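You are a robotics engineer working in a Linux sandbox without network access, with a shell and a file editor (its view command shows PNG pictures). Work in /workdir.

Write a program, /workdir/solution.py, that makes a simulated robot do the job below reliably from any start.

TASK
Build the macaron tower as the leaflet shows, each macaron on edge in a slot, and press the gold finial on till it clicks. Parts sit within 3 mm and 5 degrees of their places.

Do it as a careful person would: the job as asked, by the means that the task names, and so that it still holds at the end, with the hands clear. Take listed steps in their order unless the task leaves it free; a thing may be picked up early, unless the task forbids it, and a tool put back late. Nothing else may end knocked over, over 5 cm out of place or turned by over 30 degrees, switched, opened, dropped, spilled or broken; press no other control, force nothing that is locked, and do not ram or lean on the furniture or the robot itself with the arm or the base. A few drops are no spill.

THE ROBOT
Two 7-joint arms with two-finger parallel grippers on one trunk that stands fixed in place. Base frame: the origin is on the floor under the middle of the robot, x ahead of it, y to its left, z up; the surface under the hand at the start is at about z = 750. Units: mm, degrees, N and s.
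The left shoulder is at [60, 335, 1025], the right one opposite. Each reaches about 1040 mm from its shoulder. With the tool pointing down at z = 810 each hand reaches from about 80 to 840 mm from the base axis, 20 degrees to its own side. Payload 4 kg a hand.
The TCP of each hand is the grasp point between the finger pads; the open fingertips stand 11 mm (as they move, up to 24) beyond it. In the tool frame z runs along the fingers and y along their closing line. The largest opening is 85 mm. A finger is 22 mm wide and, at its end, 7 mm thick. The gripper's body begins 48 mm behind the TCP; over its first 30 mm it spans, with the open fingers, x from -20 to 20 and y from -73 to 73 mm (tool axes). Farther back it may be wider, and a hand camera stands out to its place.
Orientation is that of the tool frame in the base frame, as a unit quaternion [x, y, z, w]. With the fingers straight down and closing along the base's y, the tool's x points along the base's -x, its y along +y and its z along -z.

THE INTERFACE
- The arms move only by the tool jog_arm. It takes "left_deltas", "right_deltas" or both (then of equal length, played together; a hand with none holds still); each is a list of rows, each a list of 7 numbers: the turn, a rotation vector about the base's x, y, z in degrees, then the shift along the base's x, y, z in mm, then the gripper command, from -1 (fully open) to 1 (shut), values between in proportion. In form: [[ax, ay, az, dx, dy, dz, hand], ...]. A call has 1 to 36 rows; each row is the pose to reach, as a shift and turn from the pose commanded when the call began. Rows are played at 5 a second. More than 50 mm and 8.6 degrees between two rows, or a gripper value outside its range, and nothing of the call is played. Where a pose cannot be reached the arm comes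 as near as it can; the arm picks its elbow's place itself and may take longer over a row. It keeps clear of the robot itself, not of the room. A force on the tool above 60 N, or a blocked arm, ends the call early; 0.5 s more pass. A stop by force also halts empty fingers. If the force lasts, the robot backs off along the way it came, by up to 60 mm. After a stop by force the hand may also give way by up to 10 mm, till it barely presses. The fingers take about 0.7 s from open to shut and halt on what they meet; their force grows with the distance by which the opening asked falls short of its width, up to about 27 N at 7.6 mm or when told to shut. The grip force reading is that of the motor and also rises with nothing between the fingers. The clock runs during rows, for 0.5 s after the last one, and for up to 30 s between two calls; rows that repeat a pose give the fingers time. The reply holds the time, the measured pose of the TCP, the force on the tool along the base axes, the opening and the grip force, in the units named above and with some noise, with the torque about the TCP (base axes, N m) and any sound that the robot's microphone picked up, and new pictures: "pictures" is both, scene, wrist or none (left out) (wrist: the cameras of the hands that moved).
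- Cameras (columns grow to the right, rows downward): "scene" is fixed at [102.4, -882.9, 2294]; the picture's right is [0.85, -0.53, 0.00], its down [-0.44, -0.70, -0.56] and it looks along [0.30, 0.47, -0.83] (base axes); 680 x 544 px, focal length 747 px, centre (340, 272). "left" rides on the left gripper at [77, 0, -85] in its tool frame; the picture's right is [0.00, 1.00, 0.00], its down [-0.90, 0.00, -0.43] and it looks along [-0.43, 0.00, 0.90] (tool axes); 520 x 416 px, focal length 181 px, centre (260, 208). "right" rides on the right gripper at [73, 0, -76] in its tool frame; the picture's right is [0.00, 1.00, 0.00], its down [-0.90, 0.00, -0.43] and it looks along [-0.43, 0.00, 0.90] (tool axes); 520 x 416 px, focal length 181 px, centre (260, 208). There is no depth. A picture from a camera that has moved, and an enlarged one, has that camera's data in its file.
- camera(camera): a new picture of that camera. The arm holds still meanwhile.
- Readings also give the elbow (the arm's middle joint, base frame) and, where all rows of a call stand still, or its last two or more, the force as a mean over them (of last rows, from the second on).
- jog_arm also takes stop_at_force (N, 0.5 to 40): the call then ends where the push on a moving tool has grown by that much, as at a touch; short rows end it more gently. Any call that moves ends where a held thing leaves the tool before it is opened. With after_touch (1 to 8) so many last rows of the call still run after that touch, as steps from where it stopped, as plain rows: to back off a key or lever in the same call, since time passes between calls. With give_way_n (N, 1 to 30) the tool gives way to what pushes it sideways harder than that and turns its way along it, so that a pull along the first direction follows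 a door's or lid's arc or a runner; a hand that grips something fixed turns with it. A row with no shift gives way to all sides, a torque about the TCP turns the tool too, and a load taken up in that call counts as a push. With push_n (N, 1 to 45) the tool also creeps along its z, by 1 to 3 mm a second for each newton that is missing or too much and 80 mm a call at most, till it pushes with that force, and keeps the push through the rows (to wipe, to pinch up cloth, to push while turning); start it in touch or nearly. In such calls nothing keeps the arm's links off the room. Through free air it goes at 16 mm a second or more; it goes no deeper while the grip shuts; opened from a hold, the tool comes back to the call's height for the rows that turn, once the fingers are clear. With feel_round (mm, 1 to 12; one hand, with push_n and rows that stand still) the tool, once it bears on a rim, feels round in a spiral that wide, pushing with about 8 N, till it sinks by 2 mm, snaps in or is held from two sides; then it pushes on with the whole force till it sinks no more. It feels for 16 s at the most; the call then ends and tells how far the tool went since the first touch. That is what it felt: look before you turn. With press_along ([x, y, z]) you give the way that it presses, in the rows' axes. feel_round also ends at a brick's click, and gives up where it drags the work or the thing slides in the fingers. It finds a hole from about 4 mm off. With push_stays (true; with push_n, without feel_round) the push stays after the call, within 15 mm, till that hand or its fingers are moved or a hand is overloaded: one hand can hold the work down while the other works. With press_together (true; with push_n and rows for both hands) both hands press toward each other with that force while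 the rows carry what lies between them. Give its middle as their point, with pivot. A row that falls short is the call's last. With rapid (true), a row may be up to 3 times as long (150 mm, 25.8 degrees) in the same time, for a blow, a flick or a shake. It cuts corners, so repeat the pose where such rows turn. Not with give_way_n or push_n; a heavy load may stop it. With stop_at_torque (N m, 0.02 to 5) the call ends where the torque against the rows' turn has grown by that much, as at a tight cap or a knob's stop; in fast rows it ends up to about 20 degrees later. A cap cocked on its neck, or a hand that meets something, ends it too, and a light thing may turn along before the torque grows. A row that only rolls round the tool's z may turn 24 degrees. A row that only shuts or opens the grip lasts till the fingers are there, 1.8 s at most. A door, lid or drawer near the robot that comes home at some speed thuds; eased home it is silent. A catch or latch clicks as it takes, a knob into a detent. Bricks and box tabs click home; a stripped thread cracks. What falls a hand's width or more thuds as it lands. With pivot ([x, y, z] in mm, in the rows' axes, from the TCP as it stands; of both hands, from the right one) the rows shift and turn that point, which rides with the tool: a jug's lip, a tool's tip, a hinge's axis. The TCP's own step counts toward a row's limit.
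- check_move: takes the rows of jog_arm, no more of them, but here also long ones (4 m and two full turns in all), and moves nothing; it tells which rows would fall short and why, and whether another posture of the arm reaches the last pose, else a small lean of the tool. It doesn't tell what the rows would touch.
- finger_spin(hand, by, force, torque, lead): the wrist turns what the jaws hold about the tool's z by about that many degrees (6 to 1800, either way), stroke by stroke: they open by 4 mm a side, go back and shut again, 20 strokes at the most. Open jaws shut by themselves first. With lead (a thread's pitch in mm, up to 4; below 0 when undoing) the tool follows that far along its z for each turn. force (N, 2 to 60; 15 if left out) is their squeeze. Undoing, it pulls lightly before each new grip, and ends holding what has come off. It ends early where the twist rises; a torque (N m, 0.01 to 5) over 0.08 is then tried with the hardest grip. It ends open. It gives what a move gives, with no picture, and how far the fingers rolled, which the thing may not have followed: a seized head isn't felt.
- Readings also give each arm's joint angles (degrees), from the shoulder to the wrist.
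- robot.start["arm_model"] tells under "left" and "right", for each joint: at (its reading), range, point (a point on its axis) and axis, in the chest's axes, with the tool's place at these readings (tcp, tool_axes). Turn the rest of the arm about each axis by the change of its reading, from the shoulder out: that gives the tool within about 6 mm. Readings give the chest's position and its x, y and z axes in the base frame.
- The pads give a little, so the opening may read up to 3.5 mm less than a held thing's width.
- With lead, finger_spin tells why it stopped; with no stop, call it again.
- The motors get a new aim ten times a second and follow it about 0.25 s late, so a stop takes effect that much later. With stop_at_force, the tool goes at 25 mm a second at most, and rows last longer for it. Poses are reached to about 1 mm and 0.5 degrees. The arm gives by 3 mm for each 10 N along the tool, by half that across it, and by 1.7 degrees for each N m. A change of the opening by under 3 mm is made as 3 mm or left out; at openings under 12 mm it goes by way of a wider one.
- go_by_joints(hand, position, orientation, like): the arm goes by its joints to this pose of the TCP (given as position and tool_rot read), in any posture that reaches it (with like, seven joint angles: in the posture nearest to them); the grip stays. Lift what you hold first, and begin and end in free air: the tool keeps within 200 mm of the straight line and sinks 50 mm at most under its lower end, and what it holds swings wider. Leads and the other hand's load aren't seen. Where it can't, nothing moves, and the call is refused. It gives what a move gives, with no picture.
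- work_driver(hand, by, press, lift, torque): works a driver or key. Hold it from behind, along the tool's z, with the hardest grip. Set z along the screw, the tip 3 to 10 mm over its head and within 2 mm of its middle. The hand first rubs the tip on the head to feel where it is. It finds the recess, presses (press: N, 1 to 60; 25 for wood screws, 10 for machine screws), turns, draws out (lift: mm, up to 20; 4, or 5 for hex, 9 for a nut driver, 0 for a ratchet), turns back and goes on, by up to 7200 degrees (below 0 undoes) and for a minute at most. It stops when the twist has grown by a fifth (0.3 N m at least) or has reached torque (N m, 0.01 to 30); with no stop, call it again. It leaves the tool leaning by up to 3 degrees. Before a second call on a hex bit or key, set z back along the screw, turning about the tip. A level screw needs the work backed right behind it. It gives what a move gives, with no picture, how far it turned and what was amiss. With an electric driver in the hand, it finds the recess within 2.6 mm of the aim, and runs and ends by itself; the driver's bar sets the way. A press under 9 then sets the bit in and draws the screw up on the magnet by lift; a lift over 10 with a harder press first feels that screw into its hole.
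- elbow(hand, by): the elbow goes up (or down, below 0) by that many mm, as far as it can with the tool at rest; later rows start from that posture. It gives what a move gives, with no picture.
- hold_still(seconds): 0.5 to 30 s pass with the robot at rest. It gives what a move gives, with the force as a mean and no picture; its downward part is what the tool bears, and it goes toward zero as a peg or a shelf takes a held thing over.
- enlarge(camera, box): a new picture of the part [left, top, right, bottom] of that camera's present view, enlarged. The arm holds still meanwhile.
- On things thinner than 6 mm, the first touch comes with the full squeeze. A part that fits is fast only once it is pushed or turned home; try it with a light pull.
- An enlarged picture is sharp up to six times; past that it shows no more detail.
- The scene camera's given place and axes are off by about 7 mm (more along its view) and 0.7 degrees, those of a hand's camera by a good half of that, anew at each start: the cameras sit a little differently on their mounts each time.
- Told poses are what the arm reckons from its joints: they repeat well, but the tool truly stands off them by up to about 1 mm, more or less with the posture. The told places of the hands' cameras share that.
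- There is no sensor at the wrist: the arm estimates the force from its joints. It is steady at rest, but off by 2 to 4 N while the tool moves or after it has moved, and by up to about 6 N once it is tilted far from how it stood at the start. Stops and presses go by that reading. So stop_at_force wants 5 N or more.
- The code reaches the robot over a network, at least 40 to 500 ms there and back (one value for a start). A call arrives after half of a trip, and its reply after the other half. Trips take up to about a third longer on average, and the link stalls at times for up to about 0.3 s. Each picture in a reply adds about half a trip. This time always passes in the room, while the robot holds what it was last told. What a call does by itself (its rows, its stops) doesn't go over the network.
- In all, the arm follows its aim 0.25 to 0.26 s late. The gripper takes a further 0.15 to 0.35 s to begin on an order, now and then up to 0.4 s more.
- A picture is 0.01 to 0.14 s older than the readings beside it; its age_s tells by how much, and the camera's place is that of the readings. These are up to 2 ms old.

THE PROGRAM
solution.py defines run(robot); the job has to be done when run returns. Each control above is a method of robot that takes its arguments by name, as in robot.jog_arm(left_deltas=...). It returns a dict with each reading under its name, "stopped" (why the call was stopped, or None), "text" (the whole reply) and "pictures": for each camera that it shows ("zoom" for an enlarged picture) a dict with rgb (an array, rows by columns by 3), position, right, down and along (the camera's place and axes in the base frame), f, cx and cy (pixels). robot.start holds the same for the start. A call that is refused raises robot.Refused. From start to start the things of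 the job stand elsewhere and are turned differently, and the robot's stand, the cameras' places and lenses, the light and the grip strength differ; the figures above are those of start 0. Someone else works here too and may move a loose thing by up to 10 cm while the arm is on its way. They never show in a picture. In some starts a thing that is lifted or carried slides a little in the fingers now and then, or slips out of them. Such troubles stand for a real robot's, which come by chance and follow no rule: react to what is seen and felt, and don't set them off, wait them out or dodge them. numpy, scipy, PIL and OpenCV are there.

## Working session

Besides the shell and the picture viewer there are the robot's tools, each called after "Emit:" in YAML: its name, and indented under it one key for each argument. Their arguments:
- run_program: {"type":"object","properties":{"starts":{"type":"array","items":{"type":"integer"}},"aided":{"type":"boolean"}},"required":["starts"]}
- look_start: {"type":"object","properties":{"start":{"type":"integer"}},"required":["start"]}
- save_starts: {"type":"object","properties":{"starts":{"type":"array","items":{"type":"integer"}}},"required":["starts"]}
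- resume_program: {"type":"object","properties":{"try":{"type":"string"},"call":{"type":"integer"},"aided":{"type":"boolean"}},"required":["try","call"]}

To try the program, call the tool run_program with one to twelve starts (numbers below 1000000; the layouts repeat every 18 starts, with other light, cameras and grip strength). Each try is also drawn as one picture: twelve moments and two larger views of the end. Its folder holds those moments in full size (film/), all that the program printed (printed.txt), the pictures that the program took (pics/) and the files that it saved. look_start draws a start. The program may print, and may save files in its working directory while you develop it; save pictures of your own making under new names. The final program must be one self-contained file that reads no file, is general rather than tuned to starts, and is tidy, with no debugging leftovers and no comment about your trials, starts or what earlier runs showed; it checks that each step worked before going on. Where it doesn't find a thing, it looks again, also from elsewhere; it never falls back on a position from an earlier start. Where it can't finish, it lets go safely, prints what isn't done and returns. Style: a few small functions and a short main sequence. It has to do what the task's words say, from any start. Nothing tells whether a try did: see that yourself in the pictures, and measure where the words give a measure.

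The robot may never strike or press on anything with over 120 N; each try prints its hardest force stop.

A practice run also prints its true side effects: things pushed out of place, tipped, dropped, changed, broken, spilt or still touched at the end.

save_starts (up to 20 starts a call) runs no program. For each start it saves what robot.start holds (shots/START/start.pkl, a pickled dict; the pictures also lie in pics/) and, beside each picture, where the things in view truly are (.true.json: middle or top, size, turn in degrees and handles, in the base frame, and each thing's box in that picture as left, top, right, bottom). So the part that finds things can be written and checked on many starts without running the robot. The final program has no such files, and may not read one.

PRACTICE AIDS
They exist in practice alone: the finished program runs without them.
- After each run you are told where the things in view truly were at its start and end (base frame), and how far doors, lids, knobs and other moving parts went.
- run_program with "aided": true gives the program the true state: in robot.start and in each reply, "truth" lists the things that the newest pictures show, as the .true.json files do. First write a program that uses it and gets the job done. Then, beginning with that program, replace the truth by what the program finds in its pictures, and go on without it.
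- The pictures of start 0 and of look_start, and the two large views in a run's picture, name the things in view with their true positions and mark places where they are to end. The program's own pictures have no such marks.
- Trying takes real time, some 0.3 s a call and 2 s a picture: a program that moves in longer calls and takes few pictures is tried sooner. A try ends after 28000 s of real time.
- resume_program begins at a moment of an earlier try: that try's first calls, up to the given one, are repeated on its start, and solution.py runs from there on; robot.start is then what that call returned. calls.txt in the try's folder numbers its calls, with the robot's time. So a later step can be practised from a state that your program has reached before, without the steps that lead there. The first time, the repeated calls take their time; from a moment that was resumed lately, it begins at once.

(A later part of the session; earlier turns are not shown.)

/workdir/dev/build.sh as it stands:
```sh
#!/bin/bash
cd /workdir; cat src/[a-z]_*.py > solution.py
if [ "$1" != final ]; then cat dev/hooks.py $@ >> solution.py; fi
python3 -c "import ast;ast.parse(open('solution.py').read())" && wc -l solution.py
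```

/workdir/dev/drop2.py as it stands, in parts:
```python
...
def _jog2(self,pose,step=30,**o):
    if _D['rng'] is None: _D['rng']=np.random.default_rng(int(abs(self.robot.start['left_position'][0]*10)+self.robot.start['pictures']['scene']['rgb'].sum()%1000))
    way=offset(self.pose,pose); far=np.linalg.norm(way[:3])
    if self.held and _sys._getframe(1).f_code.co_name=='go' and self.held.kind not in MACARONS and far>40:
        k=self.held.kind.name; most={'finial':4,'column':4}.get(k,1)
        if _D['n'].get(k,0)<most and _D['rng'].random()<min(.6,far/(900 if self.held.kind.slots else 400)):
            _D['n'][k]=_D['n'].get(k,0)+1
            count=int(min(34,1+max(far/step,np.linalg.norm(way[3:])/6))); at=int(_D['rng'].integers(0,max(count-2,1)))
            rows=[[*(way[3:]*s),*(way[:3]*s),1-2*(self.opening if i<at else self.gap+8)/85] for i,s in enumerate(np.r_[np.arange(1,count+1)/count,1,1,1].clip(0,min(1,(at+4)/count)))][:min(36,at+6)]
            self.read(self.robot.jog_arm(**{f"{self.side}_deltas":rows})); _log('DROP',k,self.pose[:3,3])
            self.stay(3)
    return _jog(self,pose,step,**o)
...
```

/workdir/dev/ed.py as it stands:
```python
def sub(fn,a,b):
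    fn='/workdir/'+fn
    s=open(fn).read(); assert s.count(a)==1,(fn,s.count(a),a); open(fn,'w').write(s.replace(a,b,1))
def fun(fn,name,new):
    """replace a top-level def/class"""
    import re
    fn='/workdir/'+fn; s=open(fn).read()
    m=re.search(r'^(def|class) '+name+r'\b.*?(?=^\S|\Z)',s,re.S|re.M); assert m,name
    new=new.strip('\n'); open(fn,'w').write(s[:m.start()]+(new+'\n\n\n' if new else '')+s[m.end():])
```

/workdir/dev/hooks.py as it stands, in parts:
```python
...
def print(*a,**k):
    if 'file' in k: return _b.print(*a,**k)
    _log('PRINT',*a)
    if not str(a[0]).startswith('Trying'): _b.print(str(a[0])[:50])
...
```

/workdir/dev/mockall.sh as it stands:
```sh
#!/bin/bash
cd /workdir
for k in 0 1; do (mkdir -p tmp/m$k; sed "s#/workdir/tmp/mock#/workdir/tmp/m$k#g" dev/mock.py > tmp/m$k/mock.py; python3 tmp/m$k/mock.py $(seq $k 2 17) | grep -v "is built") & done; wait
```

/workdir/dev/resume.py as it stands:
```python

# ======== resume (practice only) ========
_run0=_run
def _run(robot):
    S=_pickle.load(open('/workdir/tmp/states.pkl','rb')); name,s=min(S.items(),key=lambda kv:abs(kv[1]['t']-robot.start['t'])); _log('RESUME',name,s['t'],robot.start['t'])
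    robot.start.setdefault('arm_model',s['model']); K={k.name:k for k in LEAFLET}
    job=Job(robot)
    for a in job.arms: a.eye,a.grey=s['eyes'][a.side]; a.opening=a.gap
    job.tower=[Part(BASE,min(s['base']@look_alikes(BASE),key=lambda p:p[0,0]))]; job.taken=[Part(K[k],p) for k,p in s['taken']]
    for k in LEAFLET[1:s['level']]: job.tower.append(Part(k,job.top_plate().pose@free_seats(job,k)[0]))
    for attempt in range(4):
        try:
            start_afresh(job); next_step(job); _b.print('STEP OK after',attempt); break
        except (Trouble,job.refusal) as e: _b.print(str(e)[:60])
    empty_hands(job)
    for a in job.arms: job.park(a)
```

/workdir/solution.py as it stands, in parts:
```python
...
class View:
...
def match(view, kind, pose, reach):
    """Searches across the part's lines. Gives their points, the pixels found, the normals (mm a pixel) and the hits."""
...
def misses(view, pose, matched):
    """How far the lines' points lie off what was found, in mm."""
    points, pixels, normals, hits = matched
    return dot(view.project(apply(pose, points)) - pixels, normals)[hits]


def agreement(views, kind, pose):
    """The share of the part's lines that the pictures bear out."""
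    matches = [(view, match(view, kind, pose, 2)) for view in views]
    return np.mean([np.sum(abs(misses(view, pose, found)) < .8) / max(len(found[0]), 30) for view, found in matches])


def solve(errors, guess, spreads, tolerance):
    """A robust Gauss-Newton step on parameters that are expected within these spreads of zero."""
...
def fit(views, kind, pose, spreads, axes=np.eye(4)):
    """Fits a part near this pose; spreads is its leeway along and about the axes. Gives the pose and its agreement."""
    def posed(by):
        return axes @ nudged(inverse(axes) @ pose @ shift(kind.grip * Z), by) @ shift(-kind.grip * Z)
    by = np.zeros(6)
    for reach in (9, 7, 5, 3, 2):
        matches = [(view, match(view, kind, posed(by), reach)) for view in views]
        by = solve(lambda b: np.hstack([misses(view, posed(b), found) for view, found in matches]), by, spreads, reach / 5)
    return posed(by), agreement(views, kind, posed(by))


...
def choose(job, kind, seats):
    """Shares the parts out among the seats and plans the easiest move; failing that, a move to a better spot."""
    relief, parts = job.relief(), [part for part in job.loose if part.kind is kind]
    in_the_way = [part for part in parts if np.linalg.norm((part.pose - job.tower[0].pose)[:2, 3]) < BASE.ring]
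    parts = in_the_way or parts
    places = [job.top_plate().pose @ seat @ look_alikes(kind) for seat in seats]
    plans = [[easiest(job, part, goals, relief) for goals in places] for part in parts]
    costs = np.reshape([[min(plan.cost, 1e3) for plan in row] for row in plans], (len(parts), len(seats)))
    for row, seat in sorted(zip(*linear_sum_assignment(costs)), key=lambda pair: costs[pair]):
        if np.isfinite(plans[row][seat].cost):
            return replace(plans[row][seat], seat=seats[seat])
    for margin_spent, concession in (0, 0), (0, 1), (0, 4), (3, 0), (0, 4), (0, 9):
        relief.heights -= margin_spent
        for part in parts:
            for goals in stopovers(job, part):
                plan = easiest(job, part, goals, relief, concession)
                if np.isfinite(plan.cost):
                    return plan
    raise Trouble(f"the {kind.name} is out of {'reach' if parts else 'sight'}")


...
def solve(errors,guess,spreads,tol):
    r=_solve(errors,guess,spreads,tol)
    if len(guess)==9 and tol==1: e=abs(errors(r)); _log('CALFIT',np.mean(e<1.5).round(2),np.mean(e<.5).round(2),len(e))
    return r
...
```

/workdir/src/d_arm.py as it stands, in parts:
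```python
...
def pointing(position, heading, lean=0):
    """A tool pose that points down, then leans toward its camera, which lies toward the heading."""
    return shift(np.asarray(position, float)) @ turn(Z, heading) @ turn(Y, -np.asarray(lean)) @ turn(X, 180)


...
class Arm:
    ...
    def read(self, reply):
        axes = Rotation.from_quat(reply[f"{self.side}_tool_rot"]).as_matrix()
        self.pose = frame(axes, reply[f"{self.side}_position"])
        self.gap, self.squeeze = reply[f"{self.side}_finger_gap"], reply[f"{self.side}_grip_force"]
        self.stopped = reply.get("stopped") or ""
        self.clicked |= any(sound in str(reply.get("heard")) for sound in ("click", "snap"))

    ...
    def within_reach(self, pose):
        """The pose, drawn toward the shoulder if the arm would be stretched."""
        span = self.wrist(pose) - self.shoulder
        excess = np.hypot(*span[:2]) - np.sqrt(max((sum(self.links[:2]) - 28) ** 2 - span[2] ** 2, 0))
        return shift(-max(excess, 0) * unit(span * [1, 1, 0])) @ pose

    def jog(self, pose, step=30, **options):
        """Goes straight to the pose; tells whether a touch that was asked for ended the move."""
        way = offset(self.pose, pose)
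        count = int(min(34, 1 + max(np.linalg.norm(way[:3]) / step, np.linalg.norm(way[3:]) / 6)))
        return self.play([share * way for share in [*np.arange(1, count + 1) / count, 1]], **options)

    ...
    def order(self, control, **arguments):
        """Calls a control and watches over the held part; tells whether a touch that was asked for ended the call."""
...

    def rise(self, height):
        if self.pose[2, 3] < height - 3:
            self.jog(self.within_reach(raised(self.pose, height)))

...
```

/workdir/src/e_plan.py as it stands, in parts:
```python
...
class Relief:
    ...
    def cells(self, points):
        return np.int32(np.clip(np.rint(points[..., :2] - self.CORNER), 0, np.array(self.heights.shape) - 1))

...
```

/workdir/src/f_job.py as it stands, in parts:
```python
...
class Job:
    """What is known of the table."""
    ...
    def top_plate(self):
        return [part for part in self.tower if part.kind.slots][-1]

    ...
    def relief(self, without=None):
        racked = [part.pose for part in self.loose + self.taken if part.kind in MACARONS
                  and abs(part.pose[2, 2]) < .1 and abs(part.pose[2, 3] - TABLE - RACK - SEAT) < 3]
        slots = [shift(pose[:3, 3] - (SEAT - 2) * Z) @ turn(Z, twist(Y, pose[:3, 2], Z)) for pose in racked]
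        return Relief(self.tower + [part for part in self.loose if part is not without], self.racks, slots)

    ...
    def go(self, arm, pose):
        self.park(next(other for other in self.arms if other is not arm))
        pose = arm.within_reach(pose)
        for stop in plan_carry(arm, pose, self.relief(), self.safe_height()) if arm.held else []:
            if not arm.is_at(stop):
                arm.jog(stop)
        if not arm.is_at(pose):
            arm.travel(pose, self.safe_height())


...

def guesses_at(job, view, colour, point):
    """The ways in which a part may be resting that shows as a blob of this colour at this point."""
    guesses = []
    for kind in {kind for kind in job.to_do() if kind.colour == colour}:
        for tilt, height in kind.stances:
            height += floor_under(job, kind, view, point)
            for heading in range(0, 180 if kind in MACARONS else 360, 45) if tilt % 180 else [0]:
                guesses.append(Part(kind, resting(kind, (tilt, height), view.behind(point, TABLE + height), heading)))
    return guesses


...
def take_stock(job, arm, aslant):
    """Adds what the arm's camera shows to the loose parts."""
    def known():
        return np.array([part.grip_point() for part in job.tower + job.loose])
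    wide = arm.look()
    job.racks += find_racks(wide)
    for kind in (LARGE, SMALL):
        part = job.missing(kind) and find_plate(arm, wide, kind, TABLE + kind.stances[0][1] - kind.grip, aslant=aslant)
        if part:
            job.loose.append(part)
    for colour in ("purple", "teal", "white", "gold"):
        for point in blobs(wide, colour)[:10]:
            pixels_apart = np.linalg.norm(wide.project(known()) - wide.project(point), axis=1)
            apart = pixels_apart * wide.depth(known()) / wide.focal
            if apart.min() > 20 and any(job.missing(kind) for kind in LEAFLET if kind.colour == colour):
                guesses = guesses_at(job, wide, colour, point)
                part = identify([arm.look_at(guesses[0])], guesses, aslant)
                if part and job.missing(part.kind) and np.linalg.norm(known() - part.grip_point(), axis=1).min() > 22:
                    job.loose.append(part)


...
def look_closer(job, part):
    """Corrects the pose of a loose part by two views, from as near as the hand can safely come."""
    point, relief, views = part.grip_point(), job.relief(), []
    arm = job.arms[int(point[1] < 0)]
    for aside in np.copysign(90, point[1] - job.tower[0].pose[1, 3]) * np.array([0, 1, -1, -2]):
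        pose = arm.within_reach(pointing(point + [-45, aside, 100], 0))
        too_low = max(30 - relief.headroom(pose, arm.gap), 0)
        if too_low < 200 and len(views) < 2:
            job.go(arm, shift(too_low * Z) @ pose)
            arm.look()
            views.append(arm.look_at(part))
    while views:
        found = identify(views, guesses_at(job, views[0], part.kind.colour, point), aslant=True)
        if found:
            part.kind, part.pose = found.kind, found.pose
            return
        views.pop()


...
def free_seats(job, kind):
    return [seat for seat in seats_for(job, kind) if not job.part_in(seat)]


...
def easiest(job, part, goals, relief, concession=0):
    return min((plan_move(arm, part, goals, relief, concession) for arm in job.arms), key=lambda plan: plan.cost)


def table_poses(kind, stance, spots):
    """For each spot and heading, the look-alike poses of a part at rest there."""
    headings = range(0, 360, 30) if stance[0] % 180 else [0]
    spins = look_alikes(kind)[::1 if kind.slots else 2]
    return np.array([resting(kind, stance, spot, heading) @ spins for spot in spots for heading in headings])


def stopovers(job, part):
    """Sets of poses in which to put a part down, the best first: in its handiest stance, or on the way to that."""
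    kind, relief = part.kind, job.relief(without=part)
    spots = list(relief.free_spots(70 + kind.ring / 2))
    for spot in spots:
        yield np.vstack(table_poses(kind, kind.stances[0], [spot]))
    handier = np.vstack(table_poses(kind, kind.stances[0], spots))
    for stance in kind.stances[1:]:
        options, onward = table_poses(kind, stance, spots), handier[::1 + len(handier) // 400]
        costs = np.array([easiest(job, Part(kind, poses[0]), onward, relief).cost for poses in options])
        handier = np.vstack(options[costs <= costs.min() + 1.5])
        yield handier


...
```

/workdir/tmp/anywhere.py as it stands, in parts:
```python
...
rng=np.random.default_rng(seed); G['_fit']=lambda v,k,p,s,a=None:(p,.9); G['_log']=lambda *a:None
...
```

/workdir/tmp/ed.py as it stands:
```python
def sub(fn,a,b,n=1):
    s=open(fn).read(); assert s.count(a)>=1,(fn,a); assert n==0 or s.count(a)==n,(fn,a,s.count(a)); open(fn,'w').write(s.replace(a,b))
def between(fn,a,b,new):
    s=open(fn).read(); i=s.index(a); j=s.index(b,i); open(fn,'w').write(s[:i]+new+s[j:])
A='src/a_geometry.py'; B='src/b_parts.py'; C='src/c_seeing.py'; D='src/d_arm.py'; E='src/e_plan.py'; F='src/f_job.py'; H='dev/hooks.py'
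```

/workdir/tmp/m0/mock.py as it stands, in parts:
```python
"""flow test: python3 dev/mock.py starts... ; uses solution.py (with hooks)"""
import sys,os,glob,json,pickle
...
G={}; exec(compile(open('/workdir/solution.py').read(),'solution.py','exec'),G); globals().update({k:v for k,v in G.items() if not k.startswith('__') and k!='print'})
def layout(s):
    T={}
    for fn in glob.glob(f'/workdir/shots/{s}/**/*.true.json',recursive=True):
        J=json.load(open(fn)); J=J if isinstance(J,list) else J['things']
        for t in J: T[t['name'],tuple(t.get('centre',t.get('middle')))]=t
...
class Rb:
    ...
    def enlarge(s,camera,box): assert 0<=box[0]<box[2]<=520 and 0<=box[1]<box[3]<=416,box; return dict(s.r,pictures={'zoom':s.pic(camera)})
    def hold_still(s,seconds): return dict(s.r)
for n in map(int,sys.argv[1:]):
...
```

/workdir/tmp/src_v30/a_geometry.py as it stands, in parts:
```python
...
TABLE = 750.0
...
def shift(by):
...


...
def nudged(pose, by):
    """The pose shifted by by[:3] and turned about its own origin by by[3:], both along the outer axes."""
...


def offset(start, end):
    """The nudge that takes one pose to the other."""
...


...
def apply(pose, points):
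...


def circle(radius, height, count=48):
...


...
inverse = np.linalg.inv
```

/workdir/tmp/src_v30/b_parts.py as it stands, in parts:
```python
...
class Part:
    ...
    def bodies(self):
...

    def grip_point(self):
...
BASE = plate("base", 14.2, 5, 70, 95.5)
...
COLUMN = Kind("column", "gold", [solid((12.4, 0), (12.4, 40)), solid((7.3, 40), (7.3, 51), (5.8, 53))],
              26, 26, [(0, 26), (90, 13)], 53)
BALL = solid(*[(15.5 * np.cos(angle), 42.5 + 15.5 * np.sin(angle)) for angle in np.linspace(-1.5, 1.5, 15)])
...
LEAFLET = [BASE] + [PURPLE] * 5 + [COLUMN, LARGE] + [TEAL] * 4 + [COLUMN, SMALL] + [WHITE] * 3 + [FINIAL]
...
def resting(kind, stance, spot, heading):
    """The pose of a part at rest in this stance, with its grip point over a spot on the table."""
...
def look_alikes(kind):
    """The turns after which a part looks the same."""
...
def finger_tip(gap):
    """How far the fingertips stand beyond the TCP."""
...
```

View /workdir/runs/068_start7/film.png

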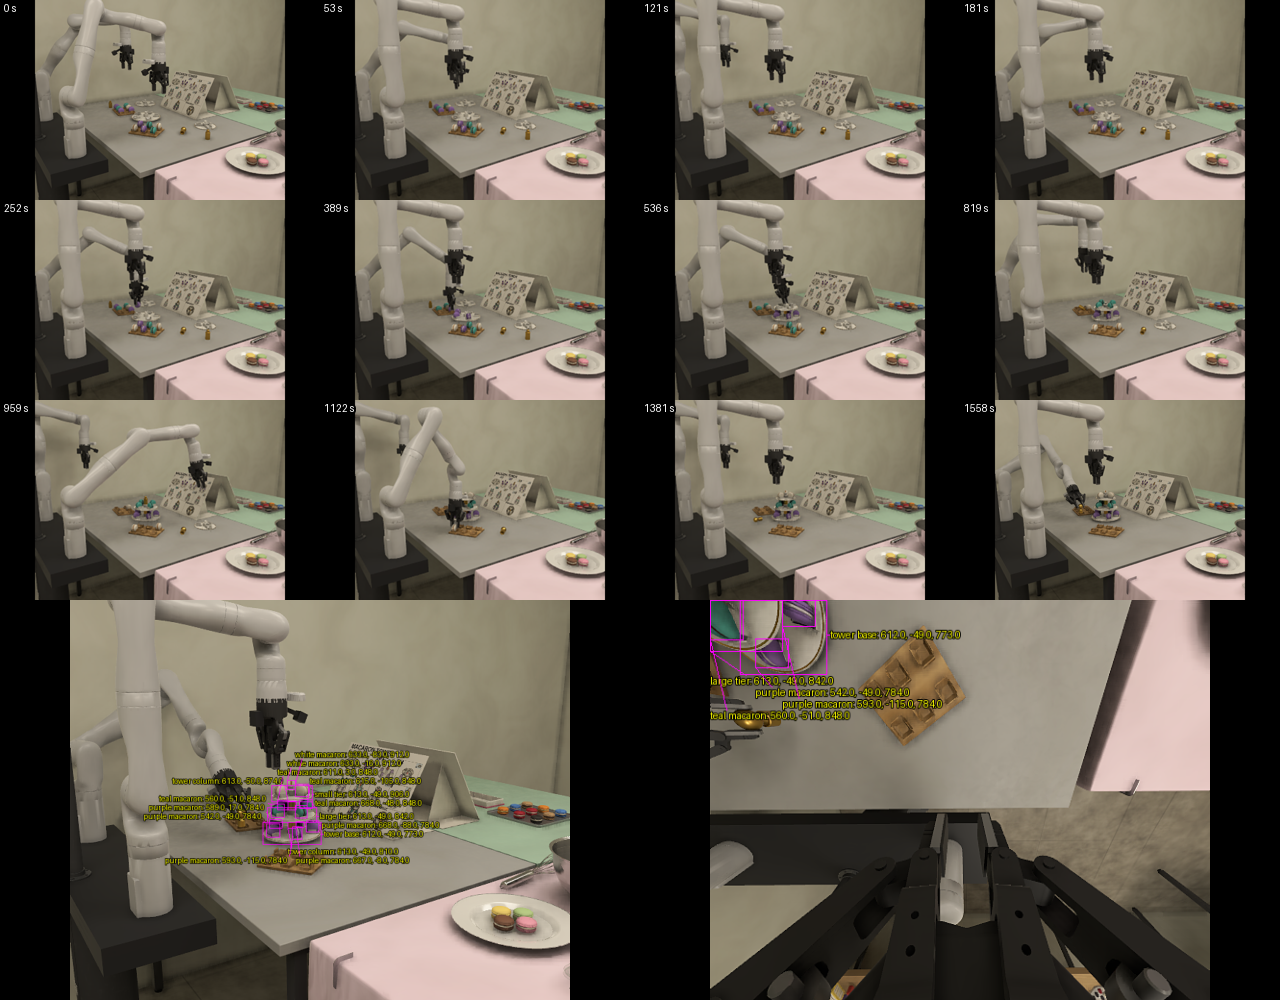

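```bash
cd /workdir; cat > tmp/elb.py <<'E'
import glob,re,numpy as np
rows=[]
for fn in sorted(glob.glob('/workdir/runs/0[3-7]*/log.txt')):
    if int(fn.split('/')[3][:3])<37: continue
    prev={}
    for l in open(fn):
        m=re.search(r'#(\d+) +(jog|go_|elb) ([lr]) \[([^\]]*)\].* q \[([^\]]*)\] elb (-?\d+)',l)
        if m:
            q=np.array(m.group(5).split(),int); p=np.array(m.group(4).split(),float); s=m.group(3)
            rows.append((fn.split('/')[3],int(m.group(1)),m.group(2),s,p,q,int(m.group(6)),prev.get(s))); prev[s]=q
L=[r for r in rows if r[3]=='l' and r[0]!='068_start7']
print(len(rows)); e=np.array([r[6] for r in L]); print('left elbow y pct',np.percentile(e,[50,90,99,99.9,100]))
for r in sorted(L,key=lambda r:-r[6])[:60:5]: print(r)
for s in 'lr':
    q3=np.array([abs(r[5][2]) for r in rows if r[3]==s and r[0]!='068_start7']); print(s,'|q3|',np.percentile(q3,[50,90,99,99.9,100]))
for r in sorted([r for r in rows if r[7] is not None and r[2]=='jog' and r[0]!='068_start7'],key=lambda r:-abs(r[5][2]-r[7][2]))[:12]: print(r)
E
python3 tmp/elb.py | sed 's/array//g'; grep -l "leant\|blocked" runs/*/log.txt | tail -20
```

```text
40277
left elbow y pct [252.    336.    387.    430.218 448.   ]
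('068_start17', 711, 'jog', 'l', ([446.6,   7.5, 789.1]), ([ -18,   62,  -51,  121,   -3,   -7, -103]), 448, ([ -18,   59,  -52,  122,   -4,   -6, -104]))
('062_start8', 627, 'jog', 'l', ([478.4, 236.6, 776.3]), ([-22,  45, -10, 127, -91,  32, -12]), 446, ([-22,  42, -10, 127, -87,  32, -18]))
('068_start8', 1095, 'jog', 'l', ([418. ,  93.7, 845.7]), ([-16,  60, -36,  89, -18,  68, -51]), 435, ([-14,  65, -33,  88, -18,  65, -48]))
('064_start8', 71, 'jog', 'l', ([415.5,  92.1, 801. ]), ([-15,  62, -38,  92, -12,  59, -54]), 433, ([-16,  60, -38,  93, -13,  60, -54]))
('062_start8', 621, 'jog', 'l', ([463.2, 267.6, 837.9]), ([-24,  34,  -5, 127, -72,  39, -30]), 430, ([-20,  14,   0, 118, -51,  56, -62]))
('062_start1', 1424, 'jog', 'l', ([407.3,  81.4, 847.4]), ([-15,  57, -39,  94, -14,  61, -56]), 426, ([-14,  62, -36,  94, -14,  58, -54]))
('062_start1', 1423, 'jog', 'l', ([407.3,  81.4, 801.5]), ([-14,  62, -36,  94, -14,  58, -54]), 423, ([-14,  62, -36,  94, -14,  58, -54]))
('062_start1', 750, 'jog', 'l', ([590.4,  69.6, 951.4]), ([-12,  72, -53,  45,  -8,  92, 104]), 419, ([-12,  76, -52,  46,  -7,  89, 107]))
('068_start8', 632, 'jog', 'l', ([485.4, 252.8, 777. ]), ([-16,  43,  -7, 113, -48,  35, -45]), 415, ([-15,  41,  -7, 114, -47,  36, -47]))
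('068_start8', 1074, 'jog', 'l', ([ 419.6,   88.7, 1047.4]), ([-12,  58, -61,  62,  -4, 105, 109]), 410, ([-12,  76, -54,  71,   8,  86, 121]))
('038_start86', 707, 'jog', 'l', ([454.8,   5.2, 860.3]), ([-10,  60, -40,  87, -23,  57, -61]), 403, ([  62,   32,    8,  113,   52,   27, -101]))
('068_start16', 354, 'jog', 'l', ([551.9, 515.6, 806.1]), ([-13,  46,   0,  85,  18,  53,  64]), 403, ([-13,  45,  -1,  84,  18,  57,  65]))
l |q3| [ 2.    18.    32.    51.218 65.   ]
r |q3| [ 2.    17.    39.    66.081 94.   ]
('068_start14', 1182, 'jog', 'r', ([ 237., -296.,  866.]), ([-98, -24, -85, 145, -35,  43,  42]), -156, ([ 10, -17,   0, 120,   0,  77, -10]))
('038_start78', 761, 'jog', 'r', ([453.9, -15.5, 860.1]), ([-22,  75, -63,  86,   1,  56, 102]), -489, ([-11,  68,  -1,  31,  -9, 105, -24]))
('051_start6', 734, 'jog', 'r', ([447. , -17.8, 859.8]), ([ -22,   52,  -56,  121,   -4,    3, -109]), -460, ([  70,   40,    6,  107,   61,   48, -134]))
('068_start17', 706, 'jog', 'l', ([446.1,   7.6, 859.9]), ([ -20,   51,  -56,  120,   -7,    3, -108]), 447, ([  69,   44,    5,   98,   52,   57, -132]))
('037_start60', 685, 'jog', 'r', ([456.4, -13. , 859.9]), ([-16,  75, -60,  76,   0,  69, 107]), -446, ([-11,  68,   0,  31, -10, 106, -23]))
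('041_start60', 752, 'jog', 'r', ([457.4, -15.4, 860.1]), ([-17,  78, -64,  75,   5,  70, 103]), -455, ([-12,  68,  -5,  32,  -6, 105, -25]))
('041_start78', 752, 'jog', 'r', ([456. , -13.5, 860.1]), ([-16,  76, -61,  76,   2,  69, 106]), -447, ([-11,  68,  -2,  30,  -8, 106, -24]))
('041_start65', 1014, 'jog', 'r', ([456.2, -14.2, 859.7]), ([-15,  75, -59,  76,   0,  69, 107]), -442, ([  0,  57,  -2,  55,  -3,  94, -11]))
('044_start6023', 808, 'jog', 'r', ([455.9, -12.6, 859.6]), ([-17,  78, -65,  76,   6,  69, 102]), -456, ([ -2,  57,  -8,  55,   1,  94, -14]))
('046_start6023', 213, 'jog', 'r', ([456.2, -13.6, 860.4]), ([-17,  78, -64,  76,   6,  69, 103]), -456, ([ -2,  57,  -7,  55,   0,  93, -13]))
('062_start6', 745, 'jog', 'r', ([449.2, -17.6, 860.4]), ([-21,  51, -53, 114, -16,  16, -89]), -452, ([  38,   40,    4,  109,   43,   62, -147]))
('038_start83', 748, 'jog', 'r', ([456.1, -13.4, 859.5]), ([-15,  75, -59,  76,   0,  69, 107]), -445, ([  0,  57,  -3,  55,  -2,  94, -11]))
runs/008_start4/log.txt
runs/008_start7/log.txt
runs/068_start7/log.txt
```

```bash
cd /workdir; python3 - <<'EOF'
exec(open('tmp/ed.py').read())
sub(D,'''        self.stopped = reply.get("stopped") or ""
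''','''        self.swivel = reply[f"{self.side}_joint angles"][2]  # zero with the elbow straight up
        self.stopped = reply.get("stopped") or ""
''')
sub(D,'''    def rise(self, height):
''','''    def raise_elbow(self):
        if abs(self.swivel) > 12:
            self.order(self.robot.elbow, hand=self.side, by=100)

    def carry(self, pose):
        """Goes straight to the pose, in stages: in one long turn the elbow would swing out to the wall."""
        start, way = self.pose, offset(self.pose, pose)
        stages = 1 + int(np.linalg.norm(way[3:]) / 30)
        for stage in range(1, stages + 1):
            self.jog(nudged(start, way * stage / stages))
            self.raise_elbow()

    def rise(self, height):
''')
sub(F,'''        pose = arm.within_reach(pose)
        for stop in''','''        pose = arm.within_reach(pose)
        arm.raise_elbow()
        for stop in''')
sub(F,"                arm.jog(stop)\n","                arm.carry(stop)\n")
sub(B,"26, 26, [(0, 26), (90, 13)], 53)","26, 26, [(0, 26), (90, 13), (180, 27)], 53)")
sub(F,'''def guesses_at(job, view, colour, point):
    """The ways in which a part may be resting that shows as a blob of this colour at this point."""
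''','''def guesses_at(job, view, colour, point, aslant):
    """The ways in which a part may be resting that shows as a blob of this colour; with aslant, also upside down."""
''')
sub(F,"for tilt, height in kind.stances:\n","for tilt, height in kind.stances[:3 if aslant else 2]:\n")
sub(F,"guesses_at(job, wide, colour, point)","guesses_at(job, wide, colour, point, aslant)")
sub(F,"guesses_at(job, views[0], part.kind.colour, point), aslant=True)","guesses_at(job, views[0], part.kind.colour, point, aslant=True), aslant=True)")
sub(F,'''    for aside in np.copysign(90, point[1] - job.tower[0].pose[1, 3]) * np.array([0, 1, -1, -2]):
        pose = arm.within_reach(pointing(point + [-45, aside, 100], 0))
''','''    lean = np.clip((np.linalg.norm((point - arm.shoulder)[:2]) - 600) / 6, 0, 40)
    for aside in np.copysign(90, point[1] - job.tower[0].pose[1, 3]) * np.array([0, 1, -1, -2]):
        pose = arm.within_reach(pointing([max(point[0] - 45, 300), point[1] + aside, point[2] + 100], 0, lean))
''')
sub(F,'''    handier = np.vstack(table_poses(kind, kind.stances[0], spots))
    for stance in kind.stances[1:]:
        options, onward = table_poses(kind, stance, spots), handier[::1 + len(handier) // 400]
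        costs = np.array([easiest(job, Part(kind, poses[0]), onward, relief).cost for poses in options])
        handier = np.vstack(options[costs <= costs.min() + 1.5])
        yield handier
''','''    if not kind.slots:
        handiest, options = (table_poses(kind, stance, spots) for stance in kind.stances[:2])
        onward = np.vstack(handiest)[::1 + handiest.size // 16 // 400]
        costs = np.array([easiest(job, Part(kind, poses[0]), onward, relief).cost for poses in options])
        yield np.vstack(options[costs <= costs.min() + 1.5])
''')
sub(F,'''        handiest, options = (table_poses(kind, stance, spots) for stance in kind.stances[:2])
        onward = np.vstack(handiest)[::1 + handiest.size // 16 // 400]
''','''        handiest, options = np.vstack(table_poses(kind, kind.stances[0], spots)), table_poses(kind, kind.stances[1], spots)
        onward = handiest[::1 + len(handiest) // 400]
''')
sub('dev/drop2.py',"co_name=='go'","co_name=='carry'")
sub('dev/drop2.py',"and far>40","and far>25")
sub('dev/mock.py',"    def hold_still(","    def elbow(s,hand,by): return dict(s.r)\n    def hold_still(")
EOF
grep -n "which" dev/state.py | head -3; python3 dev/state.py 068_start7:-1 068_start5:-1 068_start14:1; dev/build.sh dev/resume.py
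```

```text
7:    run,_,which=run.partition(':')
9:    i=[i for i,l in enumerate(L) if 'slipped' in l and 'TROUBLE' in l][int(which or -1)]
10:    if not which: i=max(i,[j for j,l in enumerate(L) if 'TROUBLE' in l and 'out of' not in l.replace('out of the fingers','')][-1]) 
068_start7 call 1066 t 1440.4 level 17 12
068_start5 call 959 t 1079.1 level 12 9
068_start14 call 660 t 743.3 level 12 9
1382 solution.py
```

Emit:
resume_program:
  try: "068_start7"
  call: 1066
  aided: true

```text
start 7: the program ran to its end; ended at 1598 s after 98 calls; force stops 0; side effects: none; picture: runs/069_start7/film.png
truly, at the start (base frame, mm): tower base middle [612.0, -49.0, 773.0], turned -89.0 degrees; tower column middle [528.0, 335.0, 776.0], turned -113.0 degrees; large tier middle [801.0, 275.0, 768.0], turned -24.0 degrees; tower column middle [698.0, -550.0, 776.0], turned 13.0 degrees; small tier middle [828.0, -391.0, 768.0], turned -135.0 degrees; purple macaron middle [532.0, 230.0, 780.0], turned -10.0 degrees; purple macaron middle [452.0, -297.0, 780.0], turned 34.0 degrees; purple macaron middle [584.0, 103.0, 780.0], turned -10.0 degrees; purple macaron middle [480.0, -208.0, 780.0], turned 34.0 degrees; purple macaron middle [512.0, 116.0, 780.0], turned -10.0 degrees; teal macaron middle [513.0, -256.0, 780.0], turned 34.0 degrees; teal macaron middle [522.0, 173.0, 780.0], turned -10.0 degrees; teal macaron middle [605.0, 217.0, 780.0], turned -10.0 degrees; teal macaron middle [484.0, -345.0, 780.0], turned 34.0 degrees; white macaron middle [419.0, -249.0, 780.0], turned 34.0 degrees; white macaron middle [595.0, 160.0, 780.0], turned -10.0 degrees
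truly, at the end (base frame, mm): tower base middle [612.0, -49.0, 773.0], turned -89.0 degrees; tower column middle [613.0, -50.0, 874.0], turned 172.0 degrees; large tier middle [613.0, -49.0, 842.0], turned -89.0 degrees; tower column middle [613.0, -49.0, 810.0], turned 76.0 degrees; small tier middle [613.0, -49.0, 906.0], turned -89.0 degrees; purple macaron middle [542.0, -49.0, 784.0], turned 1.0 degrees; purple macaron middle [667.0, -8.0, 784.0], turned 37.0 degrees; purple macaron middle [668.0, -88.0, 784.0], turned -35.0 degrees; purple macaron middle [593.0, -115.0, 784.0], turned 73.0 degrees; purple macaron middle [589.0, 17.0, 784.0], turned -71.0 degrees; teal macaron middle [668.0, -48.0, 848.0], turned 1.0 degrees; teal macaron middle [560.0, -51.0, 848.0], turned 1.0 degrees; teal macaron middle [611.0, 3.0, 848.0], turned -88.0 degrees; teal macaron middle [615.0, -105.0, 848.0], turned 92.0 degrees; white macaron middle [633.0, -16.0, 912.0], turned 61.0 degrees; white macaron middle [633.0, -83.0, 912.0], turned -59.0 degrees
STEP OK after 0
```

Emit:
resume_program:
  try: "068_start5"
  call: 959
  aided: true

```text
start 5: the program ran to its end; ended at 1286 s after 152 calls; force stops 0; side effects: none; picture: runs/070_start5/film.png
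truly, at the start (base frame, mm): tower base middle [649.0, 0.0, 773.0], turned -86.0 degrees; tower column middle [478.0, 115.0, 776.0], turned 92.0 degrees; large tier middle [807.0, 357.0, 768.0], turned 156.0 degrees; tower column middle [727.0, -179.0, 776.0], turned -166.0 degrees; small tier middle [774.0, -359.0, 768.0], turned 1.0 degrees; purple macaron middle [569.0, 290.0, 780.0], turned -10.0 degrees; purple macaron middle [464.0, -243.0, 780.0], turned 18.0 degrees; purple macaron middle [621.0, 163.0, 780.0], turned -10.0 degrees; purple macaron middle [516.0, -165.0, 780.0], turned 18.0 degrees; purple macaron middle [548.0, 176.0, 780.0], turned -10.0 degrees; teal macaron middle [534.0, -221.0, 780.0], turned 18.0 degrees; teal macaron middle [558.0, 233.0, 780.0], turned -10.0 degrees; teal macaron middle [642.0, 277.0, 780.0], turned -10.0 degrees; teal macaron middle [481.0, -298.0, 780.0], turned 18.0 degrees; white macaron middle [446.0, -188.0, 780.0], turned 18.0 degrees; white macaron middle [631.0, 220.0, 780.0], turned -10.0 degrees
truly, at the end (base frame, mm): tower base middle [649.0, 0.0, 773.0], turned -86.0 degrees; large tier middle [649.0, 0.0, 842.0], turned 95.0 degrees; tower column middle [649.0, 0.0, 874.0], turned 124.0 degrees; small tier middle [774.0, -359.0, 768.0], turned 1.0 degrees; purple macaron middle [623.0, 64.0, 784.0], turned -68.0 degrees; purple macaron middle [580.0, -5.0, 784.0], turned 4.0 degrees; teal macaron middle [701.0, 5.0, 848.0], turned 5.0 degrees; teal macaron middle [596.0, -5.0, 848.0], turned 5.0 degrees; teal macaron middle [644.0, 52.0, 848.0], turned -85.0 degrees; teal macaron middle [654.0, -53.0, 848.0], turned 95.0 degrees; white macaron middle [446.0, -188.0, 780.0], turned 18.0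 degrees; white macaron middle [631.0, 220.0, 780.0], turned -10.0 degrees; white macaron middle [552.0, -276.0, 780.0], turned 18.0 degrees; tower finial middle [626.0, -380.0, 765.0], turned -86.0 degrees; macaron rack middle [499.0, -232.0, 763.0], turned -72.0 degrees; macaron rack middle [595.0, 227.0, 763.0], turned -100.0 degrees
STEP OK after 0
```

Emit:
resume_program:
  try: "068_start14"
  call: 660
  aided: true

```text
start 14: the program ran to its end; ended at 1027 s after 224 calls; force stops 0; side effects: none; picture: runs/071_start14/film.png
truly, at the start (base frame, mm): tower base middle [689.0, 98.0, 773.0], turned -92.0 degrees; tower column middle [466.0, 397.0, 776.0], turned -176.0 degrees; large tier middle [795.0, 369.0, 768.0], turned -93.0 degrees; tower column middle [809.0, -108.0, 776.0], turned 68.0 degrees; small tier middle [859.0, -227.0, 768.0], turned 166.0 degrees; purple macaron middle [550.0, 361.0, 780.0], turned 0.0 degrees; purple macaron middle [545.0, -119.0, 780.0], turned -33.0 degrees; purple macaron middle [623.0, 244.0, 780.0], turned 0.0 degrees; purple macaron middle [639.0, -111.0, 780.0], turned -33.0 degrees; purple macaron middle [549.0, 245.0, 780.0], turned 0.0 degrees; teal macaron middle [607.0, -159.0, 780.0], turned -33.0 degrees; teal macaron middle [549.0, 303.0, 780.0], turned 0.0 degrees; teal macaron middle [624.0, 360.0, 780.0], turned 0.0 degrees; teal macaron middle [513.0, -167.0, 780.0], turned -33.0 degrees; white macaron middle [577.0, -70.0, 780.0], turned -33.0 degrees; white macaron middle [623.0, 302.0, 780.0], turned 0.0 degrees
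truly, at the end (base frame, mm): tower base middle [689.0, 98.0, 773.0], turned -92.0 degrees; large tier middle [689.0, 98.0, 842.0], turned -92.0 degrees; tower column middle [690.0, 98.0, 874.0], turned -45.0 degrees; small tier middle [784.0, -226.0, 768.0], turned 166.0 degrees; purple macaron middle [665.0, 31.0, 784.0], turned 70.0 degrees; teal macaron middle [687.0, 43.0, 848.0], turned 87.0 degrees; teal macaron middle [692.0, 151.0, 848.0], turned -93.0 degrees; teal macaron middle [742.0, 96.0, 848.0], turned -2.0 degrees; teal macaron middle [634.0, 101.0, 848.0], turned -2.0 degrees; white macaron middle [577.0, -70.0, 780.0], turned -33.0 degrees; white macaron middle [623.0, 302.0, 780.0], turned 0.0 degrees; white macaron middle [575.0, -208.0, 780.0], turned -33.0 degrees; tower finial middle [478.0, -349.0, 765.0], turned -2.0 degrees; macaron rack middle [586.0, 302.0, 763.0], turned -90.0 degrees; macaron rack middle [576.0, -139.0, 763.0], turned -123.0 degrees
the column is out of reach
the column is out of reach
STEP OK after 2
```

```bash
cd /workdir; grep -B3 -A2 ' elb [lr]' runs/069_start7/log.txt | cut -c1-150 | head -40; grep -E 'CHOOSE|TROUBLE|SEAT' runs/069_start7/log.txt | cut -c1-150; echo; grep -E 'CHOOSE|TROUBLE|SEE2' runs/070_start5/log.txt | cut -c1-170; echo;  grep -E 'CHOOSE|TROUBLE|SEE2' runs/071_start14/log.txt | cut -c1-170
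```

```text
1526s #46     jog l [448.3 -14.8 859.9] F [0.0, 0.3, -4.3] gap 31.7 33.6 q [  62   34    7  108   48   32 -102] elb 124    
1528s #47     jog l [448.7  -9.4 860.8] F [2.1, 0.5, -3.5] gap 31.7 33.3 q [ 39  31  -9 106  23  29 -90] elb 198    
1529s #48     jog l [448.6  -3.4 860.9] F [2.8, 0.9, -3.4] gap 31.7 33.5 q [ 13  35 -28 106   2  27 -81] elb 284    
1531s #49     elb l [448.5  -3.5 860.8] F [3.0, 1.1, -3.5] gap 31.7 33.9 q [ 17  34 -21 106  -7  28 -73] elb 268    
1533s #50     jog l [448.8   1.3 861.5] F [3.3, 1.1, -4.0] gap 31.7 33.4 q [ -6  42 -38 109 -25  24 -66] elb 366    
1535s #51     elb l [449.    1.8 860.5] F [2.2, 1.4, -3.9] gap 31.7 33.2 q [ 10  36 -13 110 -54  35 -41] elb 289    
1536s #52     jog l [448.9   7.8 861.6] F [1.2, 2.0, -6.4] gap 31.7 33.2 q [ -6  46 -22 116 -78  39 -28] elb 366    
1538s #53     elb l [448.9   7.5 861.9] F [2.2, 1.9, -5.7] gap 31.7 32.8 q [ -1  44 -15 116 -80  44 -27] elb 340    
1538s #55 FIT check_grip 0.90 81 d [ 1.9 -0.3 -0.1  0.2 -1.9 -0.3] finial [448.1  -4.1 837.9] tilt 2.0 az 74
1541s #56     jog l [448.4   5.6 819.8] F [1.0, 2.3, -5.6] gap 31.7 33.1 q [  0  49 -15 116 -85  41 -20] elb 335 9   
--
1574s #75     jog r [487.2 -27.2 968.8] F [-0.6, -0.4, 0.3] gap 31.7 34.0 q [36 29  4 82 -6 64 36] elb -213    
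1576s #76     jog r [ 525.2  -50.9 1002.2] F [0.0, 1.5, -0.4] gap 31.7 33.1 q [36 30 10 75 -7 70 19] elb -212    
1578s #77     jog r [ 560.9  -73.5 1036.7] F [0.9, 0.5, -0.7] gap 31.7 34.0 q [ 36  32  17  66 -11  78   1] elb -204    
1579s #78     elb r [ 560.7  -73.4 1036.7] F [0.8, 0.5, -0.8] gap 31.7 33.8 q [ 36  32  17  66 -11  78   1] elb -204    
1579s #80 FIT check_tower 0.88 169 d [ 0.3 -0.2  0.   0.   0.  -0. ] small tier [615.2 -49.3 906.2] tilt 0.1 az -76 yaw -179.0 | err [ 2.2 -0.3  0.2] 
1579s #82 FIT check_grip 0.86 64 d [-0.4  0.3  0.4  0.1  1.4  0. ] finial [ 561.5  -72.5 1008.6] tilt 1.5 az -146
1452s #5 SEAT 0.02 60 finial [612.1 -48.2 941. ] tilt 0.1 az -80
1452s #8 SEAT 0.89 87 white macaron [574.9 -50.  912. ] tilt 91.0 az 92 | err [-58.1  33.    0. ] tyaw -59.0 ttilt 90
1452s #9 SEAT 0.80 87 white macaron [634.7 -81.5 911.7] tilt 90.7 az -148 | err [ 1.7  1.5 -0.3] tyaw -59.0 ttilt 90
1452s #10 SEAT 0.88 90 white macaron [634.4 -14.6 912.2] tilt 88.6 az -29 | err [1.4 1.4 0.2] tyaw 61.0 ttilt 90
1495s #30 CHOOSE finial left cost 2.84 seat False mid 51 at [443.6 -14.2 765.5] lean 31 camz 0.52 head 5 width 31 depth 8.6 cpu 0.2
1547s #59 CHOOSE finial right cost 0.23 seat True mid 56 at [448.4  -4.9 792.5] lean 5 camz 0.09 head 90 width 31 depth 10.0 cpu 0.3
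1592s #95 SEAT 1.00 61 finial [615.8 -49.  941.3] tilt 0.5 az -143

1129s #53 SEE2 0.72 43 column [432.6 -66.9 776.5] tilt 180.0 az -33 | err [0.6 1.1 0.5] tyaw -57.0 ttilt 180
1129s #53 CHOOSE column left cost 2.47 seat False mid 14 at [432.6 -66.9 777. ] lean 45 camz -0.71 head 61 width 26 depth 6.1 cpu 5.3
1182s #83 CHOOSE column left cost 2.98 seat False mid 38 at [467.7  93.9 763. ] lean 45 camz 0.71 head -90 width 26 depth 6.1 cpu 0.2
1238s #115 CHOOSE column right cost 0.31 seat True mid 40 at [448.4  -4.9 776. ] lean 5 camz 0.09 head 100 width 26 depth 10.0 cpu 0.3

794s #55 SEE2 0.96 65 column [ 975.5 -217.9  763. ] tilt 90.0 az 143 | err [-0.5  0.1  0. ] tyaw -126.0 ttilt 90
794s #55 TROUBLE the column is out of reach
861s #110 SEE2 0.99 64 column [ 975.5 -218.1  763. ] tilt 90.0 az 143 | err [-0.5 -0.1  0. ] tyaw -126.0 ttilt 90
861s #110 TROUBLE the column is out of reach
929s #165 SEE2 0.99 64 column [ 975.5 -218.   763. ] tilt 90.0 az 143 | err [-0.5  0.   0. ] tyaw -126.0 ttilt 90
929s #165 CHOOSE column right cost 4.23 seat False mid 42 at [ 976.4 -218.8  763. ] lean 44 camz 0.60 head -53 width 26 depth -1.3 cpu 11.0
980s #187 CHOOSE column left cost 0.27 seat True mid 40 at [448.4  -4.9 776. ] lean 5 camz 0.09 head -100 width 26 depth 10.0 cpu 0.4
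```

```bash
cd /workdir; dev/build.sh; cat > tmp/wedge.py <<'E'
import sys; sys.argv=['','1','0']
exec(open('/workdir/tmp/anywhere.py').read())
def setup(n):
    job=Job(Rb(n))
    for t in layout(n):
        if t['name']=='tower base': base=Part(BASE,min(resting(BASE,BASE.stances[0],np.array(t['centre'],float),t['yaw']-90)@look_alikes(BASE),key=lambda p:p[0,0]))
    job.tower=[base]
    for k in LEAFLET[1:6]: job.tower.append(Part(k,job.top_plate().pose@free_seats(job,k)[0]))
    return job
hb=G['hand_boxes']
cases=[]; rng=np.random.default_rng(0)
while len(cases)<14:
    n=int(rng.integers(18)); job=setup(n); rel=job.relief(); b=job.tower[0].pose
    for _ in range(300):
        r,a=rng.uniform(25,60),rng.uniform(0,6.28); spot=b[:3,3]+[r*np.cos(a),r*np.sin(a),0]
        part=Part(COLUMN,shift((b[2,3]-TABLE)*Z)@resting(COLUMN,COLUMN.stances[1],spot,rng.uniform(0,360))); P=np.vstack(part.bodies()+[apply(part.pose,circle(12.4,z)) for z in(10,20,30)])
        if np.mean(P[:,2]<rel.heights[tuple(rel.cells(P).T)]-2)<.02: cases.append((n,part)); break
j=setup(9); cases.insert(0,(9,Part(COLUMN,shift((j.tower[0].pose[2,3]-TABLE)*Z)@resting(COLUMN,COLUMN.stances[1],np.array([561.7,-21.6]),123))))
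for n,part in cases:
    job=setup(n); job.loose=[part]; out=[]
    for less in (0,4,7):
        G['hand_boxes']=lambda g,o:hb(g-less*.6,o-less)
        rel=job.relief(); rel.heights-=3; goals=list(stopovers(job,part))[-1] if not out else goals
        p=easiest(job,part,goals,rel,9)
        out.append('--' if not np.isfinite(p.cost) else f"w{p.width} d{finger_tip(p.width)-(inverse(p.grasp)@np.r_[0,0,26,1])[2]:.0f}")
    print(n,np.round(part.grip_point()-job.tower[0].pose[:3,3]),out,flush=True)
E
timeout 500 python3 tmp/wedge.py
```

```text
1366 solution.py
9 [-33.  -7.  13.] ['--', '--', '--']
15 [47. -2. 13.] ['--', '--', '--']
11 [39. -9. 13.] ['--', '--', '--']
13 [ 27. -12.  13.] ['--', '--', '--']
4 [25. 48. 13.] ['w53 d10', 'w53 d10', '--']
13 [31. -6. 13.] ['--', '--', '--']
17 [17. 43. 13.] ['w53 d8', 'w53 d10', '--']
17 [45. -4. 13.] ['--', '--', '--']
9 [ -4. -33.  13.] ['--', '--', '--']
17 [  1. -35.  13.] ['w26 d6', 'w26 d3', 'w26 d9']
8 [-51.   7.  13.] ['w53 d3', 'w53 d3', '--']
13 [34. -7. 13.] ['w26 d6', 'w26 d7', 'w26 d4']
5 [-47.  27.  13.] ['w53 d-3', 'w53 d-3', 'w53 d-1']
15 [-42.  32.  13.] ['--', 'w53 d-3', '--']
2 [ 19. -27.  13.] ['--', '--', '--']
```

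```bash
cd /workdir; awk 'length>120{print FILENAME": "FNR": "$0}' src/*.py; python3 - <<'EOF'
exec(open('tmp/ed.py').read())
sub(C,'''        by = solve(lambda b: np.hstack([misses(view, posed(b), found) for view, found in matches]), by, spreads, reach / 5)
''','''        by = solve(lambda b: np.hstack([misses(view, posed(b), matched) for view, matched in matches]),
                   by, spreads, reach / 5)
''')
sub(C,'''    matches = [(view, match(view, kind, pose, 2)) for view in views]
    return np.mean([np.sum(abs(misses(view, pose, found)) < .8) / max(len(found[0]), 30) for view, found in matches])
''','''    def share(view):
        matched = match(view, kind, pose, 2)
        return np.sum(abs(misses(view, pose, matched)) < .8) / max(len(matched[0]), 30)
    return np.mean([share(view) for view in views])
''')
sub(F,'''        handiest, options = np.vstack(table_poses(kind, kind.stances[0], spots)), table_poses(kind, kind.stances[1], spots)
        onward = handiest[::1 + len(handiest) // 400]
''','''        handiest = np.vstack(table_poses(kind, kind.stances[0], spots))
        options, onward = table_poses(kind, kind.stances[1], spots), handiest[::1 + len(handiest) // 400]
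''')
sub(F,'''    for margin_spent, concession in (0, 0), (0, 1), (0, 4), (3, 0), (0, 4), (0, 9):
        relief.heights -= margin_spent
''','''    heights = relief.heights
    for margin_spent, concession in (0, 0), (0, 1), (0, 4), (3, 0), (3, 4), (3, 9):
        relief.heights = heights - margin_spent
''')
EOF
awk 'length>120{print FILENAME": "FNR": "$0}' src/*.py; dev/build.sh; timeout 500 dev/mockall.sh | sort -n | awk '{printf "%s:%s/%s ",$1,$5,$7} NF>7{print}'; dev/build.sh final; grep -c -E 'truth|pickle|_log' solution.py; python3 -m pyflakes solution.py 2>&1 | head; cp solution.py tmp/final_v31.py; rm -rf tmp/src_v31; cp -r src tmp/src_v31
```

```text
src/c_seeing.py: 150:         by = solve(lambda b: np.hstack([misses(view, posed(b), found) for view, found in matches]), by, spreads, reach / 5)
src/d_arm.py: 174:             if share > max(agreement([view], kind, pose) + .05, .4) and (kind is not COLUMN or np.linalg.norm(slide) > 3):
src/f_job.py: 281:         handiest, options = np.vstack(table_poses(kind, kind.stances[0], spots)), table_poses(kind, kind.stances[1], spots)
src/d_arm.py: 174:             if share > max(agreement([view], kind, pose) + .05, .4) and (kind is not COLUMN or np.linalg.norm(slide) > 3):
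1370 solution.py
0:19/0 1:18/0 2:19/0 3:19/0 4:19/0 5:18/0 6:18/0 7:19/0 8:19/0 9:18/0 10:19/0 11:18/0 12:18/0 13:20/0 14:19/0 15:18/0 16:18/0 17:19/0 1277 solution.py
0
python3.13: No module named pyflakes
```

```bash
cd /workdir; python3 - <<'EOF'
exec(open('tmp/ed.py').read())
sub(D,'''            if share > max(agreement([view], kind, pose) + .05, .4) and (kind is not COLUMN or np.linalg.norm(slide) > 3):
''','''            better = share > max(agreement([view], kind, pose) + .05, .4)
            if better and (kind is not COLUMN or np.linalg.norm(slide) > 3):
''')
EOF
dev/build.sh final; cp solution.py tmp/final_v31.py; rm -rf tmp/src_v31; cp -r src tmp/src_v31; awk 'length>120' solution.py; sed -n '/^def stopovers/,/^def lower/p' solution.py
```

```text
1278 solution.py
def stopovers(job, part):
    """Sets of poses in which to put a part down, the best first: in its handiest stance, or on the way to that."""
    kind, relief = part.kind, job.relief(without=part)
    spots = list(relief.free_spots(70 + kind.ring / 2))
    for spot in spots:
        yield np.vstack(table_poses(kind, kind.stances[0], [spot]))
    if not kind.slots:
        handiest = np.vstack(table_poses(kind, kind.stances[0], spots))
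        options, onward = table_poses(kind, kind.stances[1], spots), handiest[::1 + len(handiest) // 400]
        costs = np.array([easiest(job, Part(kind, poses[0]), onward, relief).cost for poses in options])
        yield np.vstack(options[costs <= costs.min() + 1.5])


def choose(job, kind, seats):
    """Shares the parts out among the seats and plans the easiest move; failing that, a move to a better spot."""
    relief, parts = job.relief(), [part for part in job.loose if part.kind is kind]
    in_the_way = [part for part in parts if np.linalg.norm((part.pose - job.tower[0].pose)[:2, 3]) < BASE.ring]
    parts = in_the_way or parts
    places = [job.top_plate().pose @ seat @ look_alikes(kind) for seat in seats]
    plans = [[easiest(job, part, goals, relief) for goals in places] for part in parts]
    costs = np.reshape([[min(plan.cost, 1e3) for plan in row] for row in plans], (len(parts), len(seats)))
    for row, seat in sorted(zip(*linear_sum_assignment(costs)), key=lambda pair: costs[pair]):
        if np.isfinite(plans[row][seat].cost):
            return replace(plans[row][seat], seat=seats[seat])
    heights = relief.heights
    for margin_spent, concession in (0, 0), (0, 1), (0, 4), (3, 0), (3, 4), (3, 9):
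        relief.heights = heights - margin_spent
        for part in parts:
            for goals in stopovers(job, part):
                plan = easiest(job, part, goals, relief, concession)
                if np.isfinite(plan.cost):
                    return plan
    raise Trouble(f"the {kind.name} is out of {'reach' if parts else 'sight'}")


def lower(arm, tool, force=8):
```

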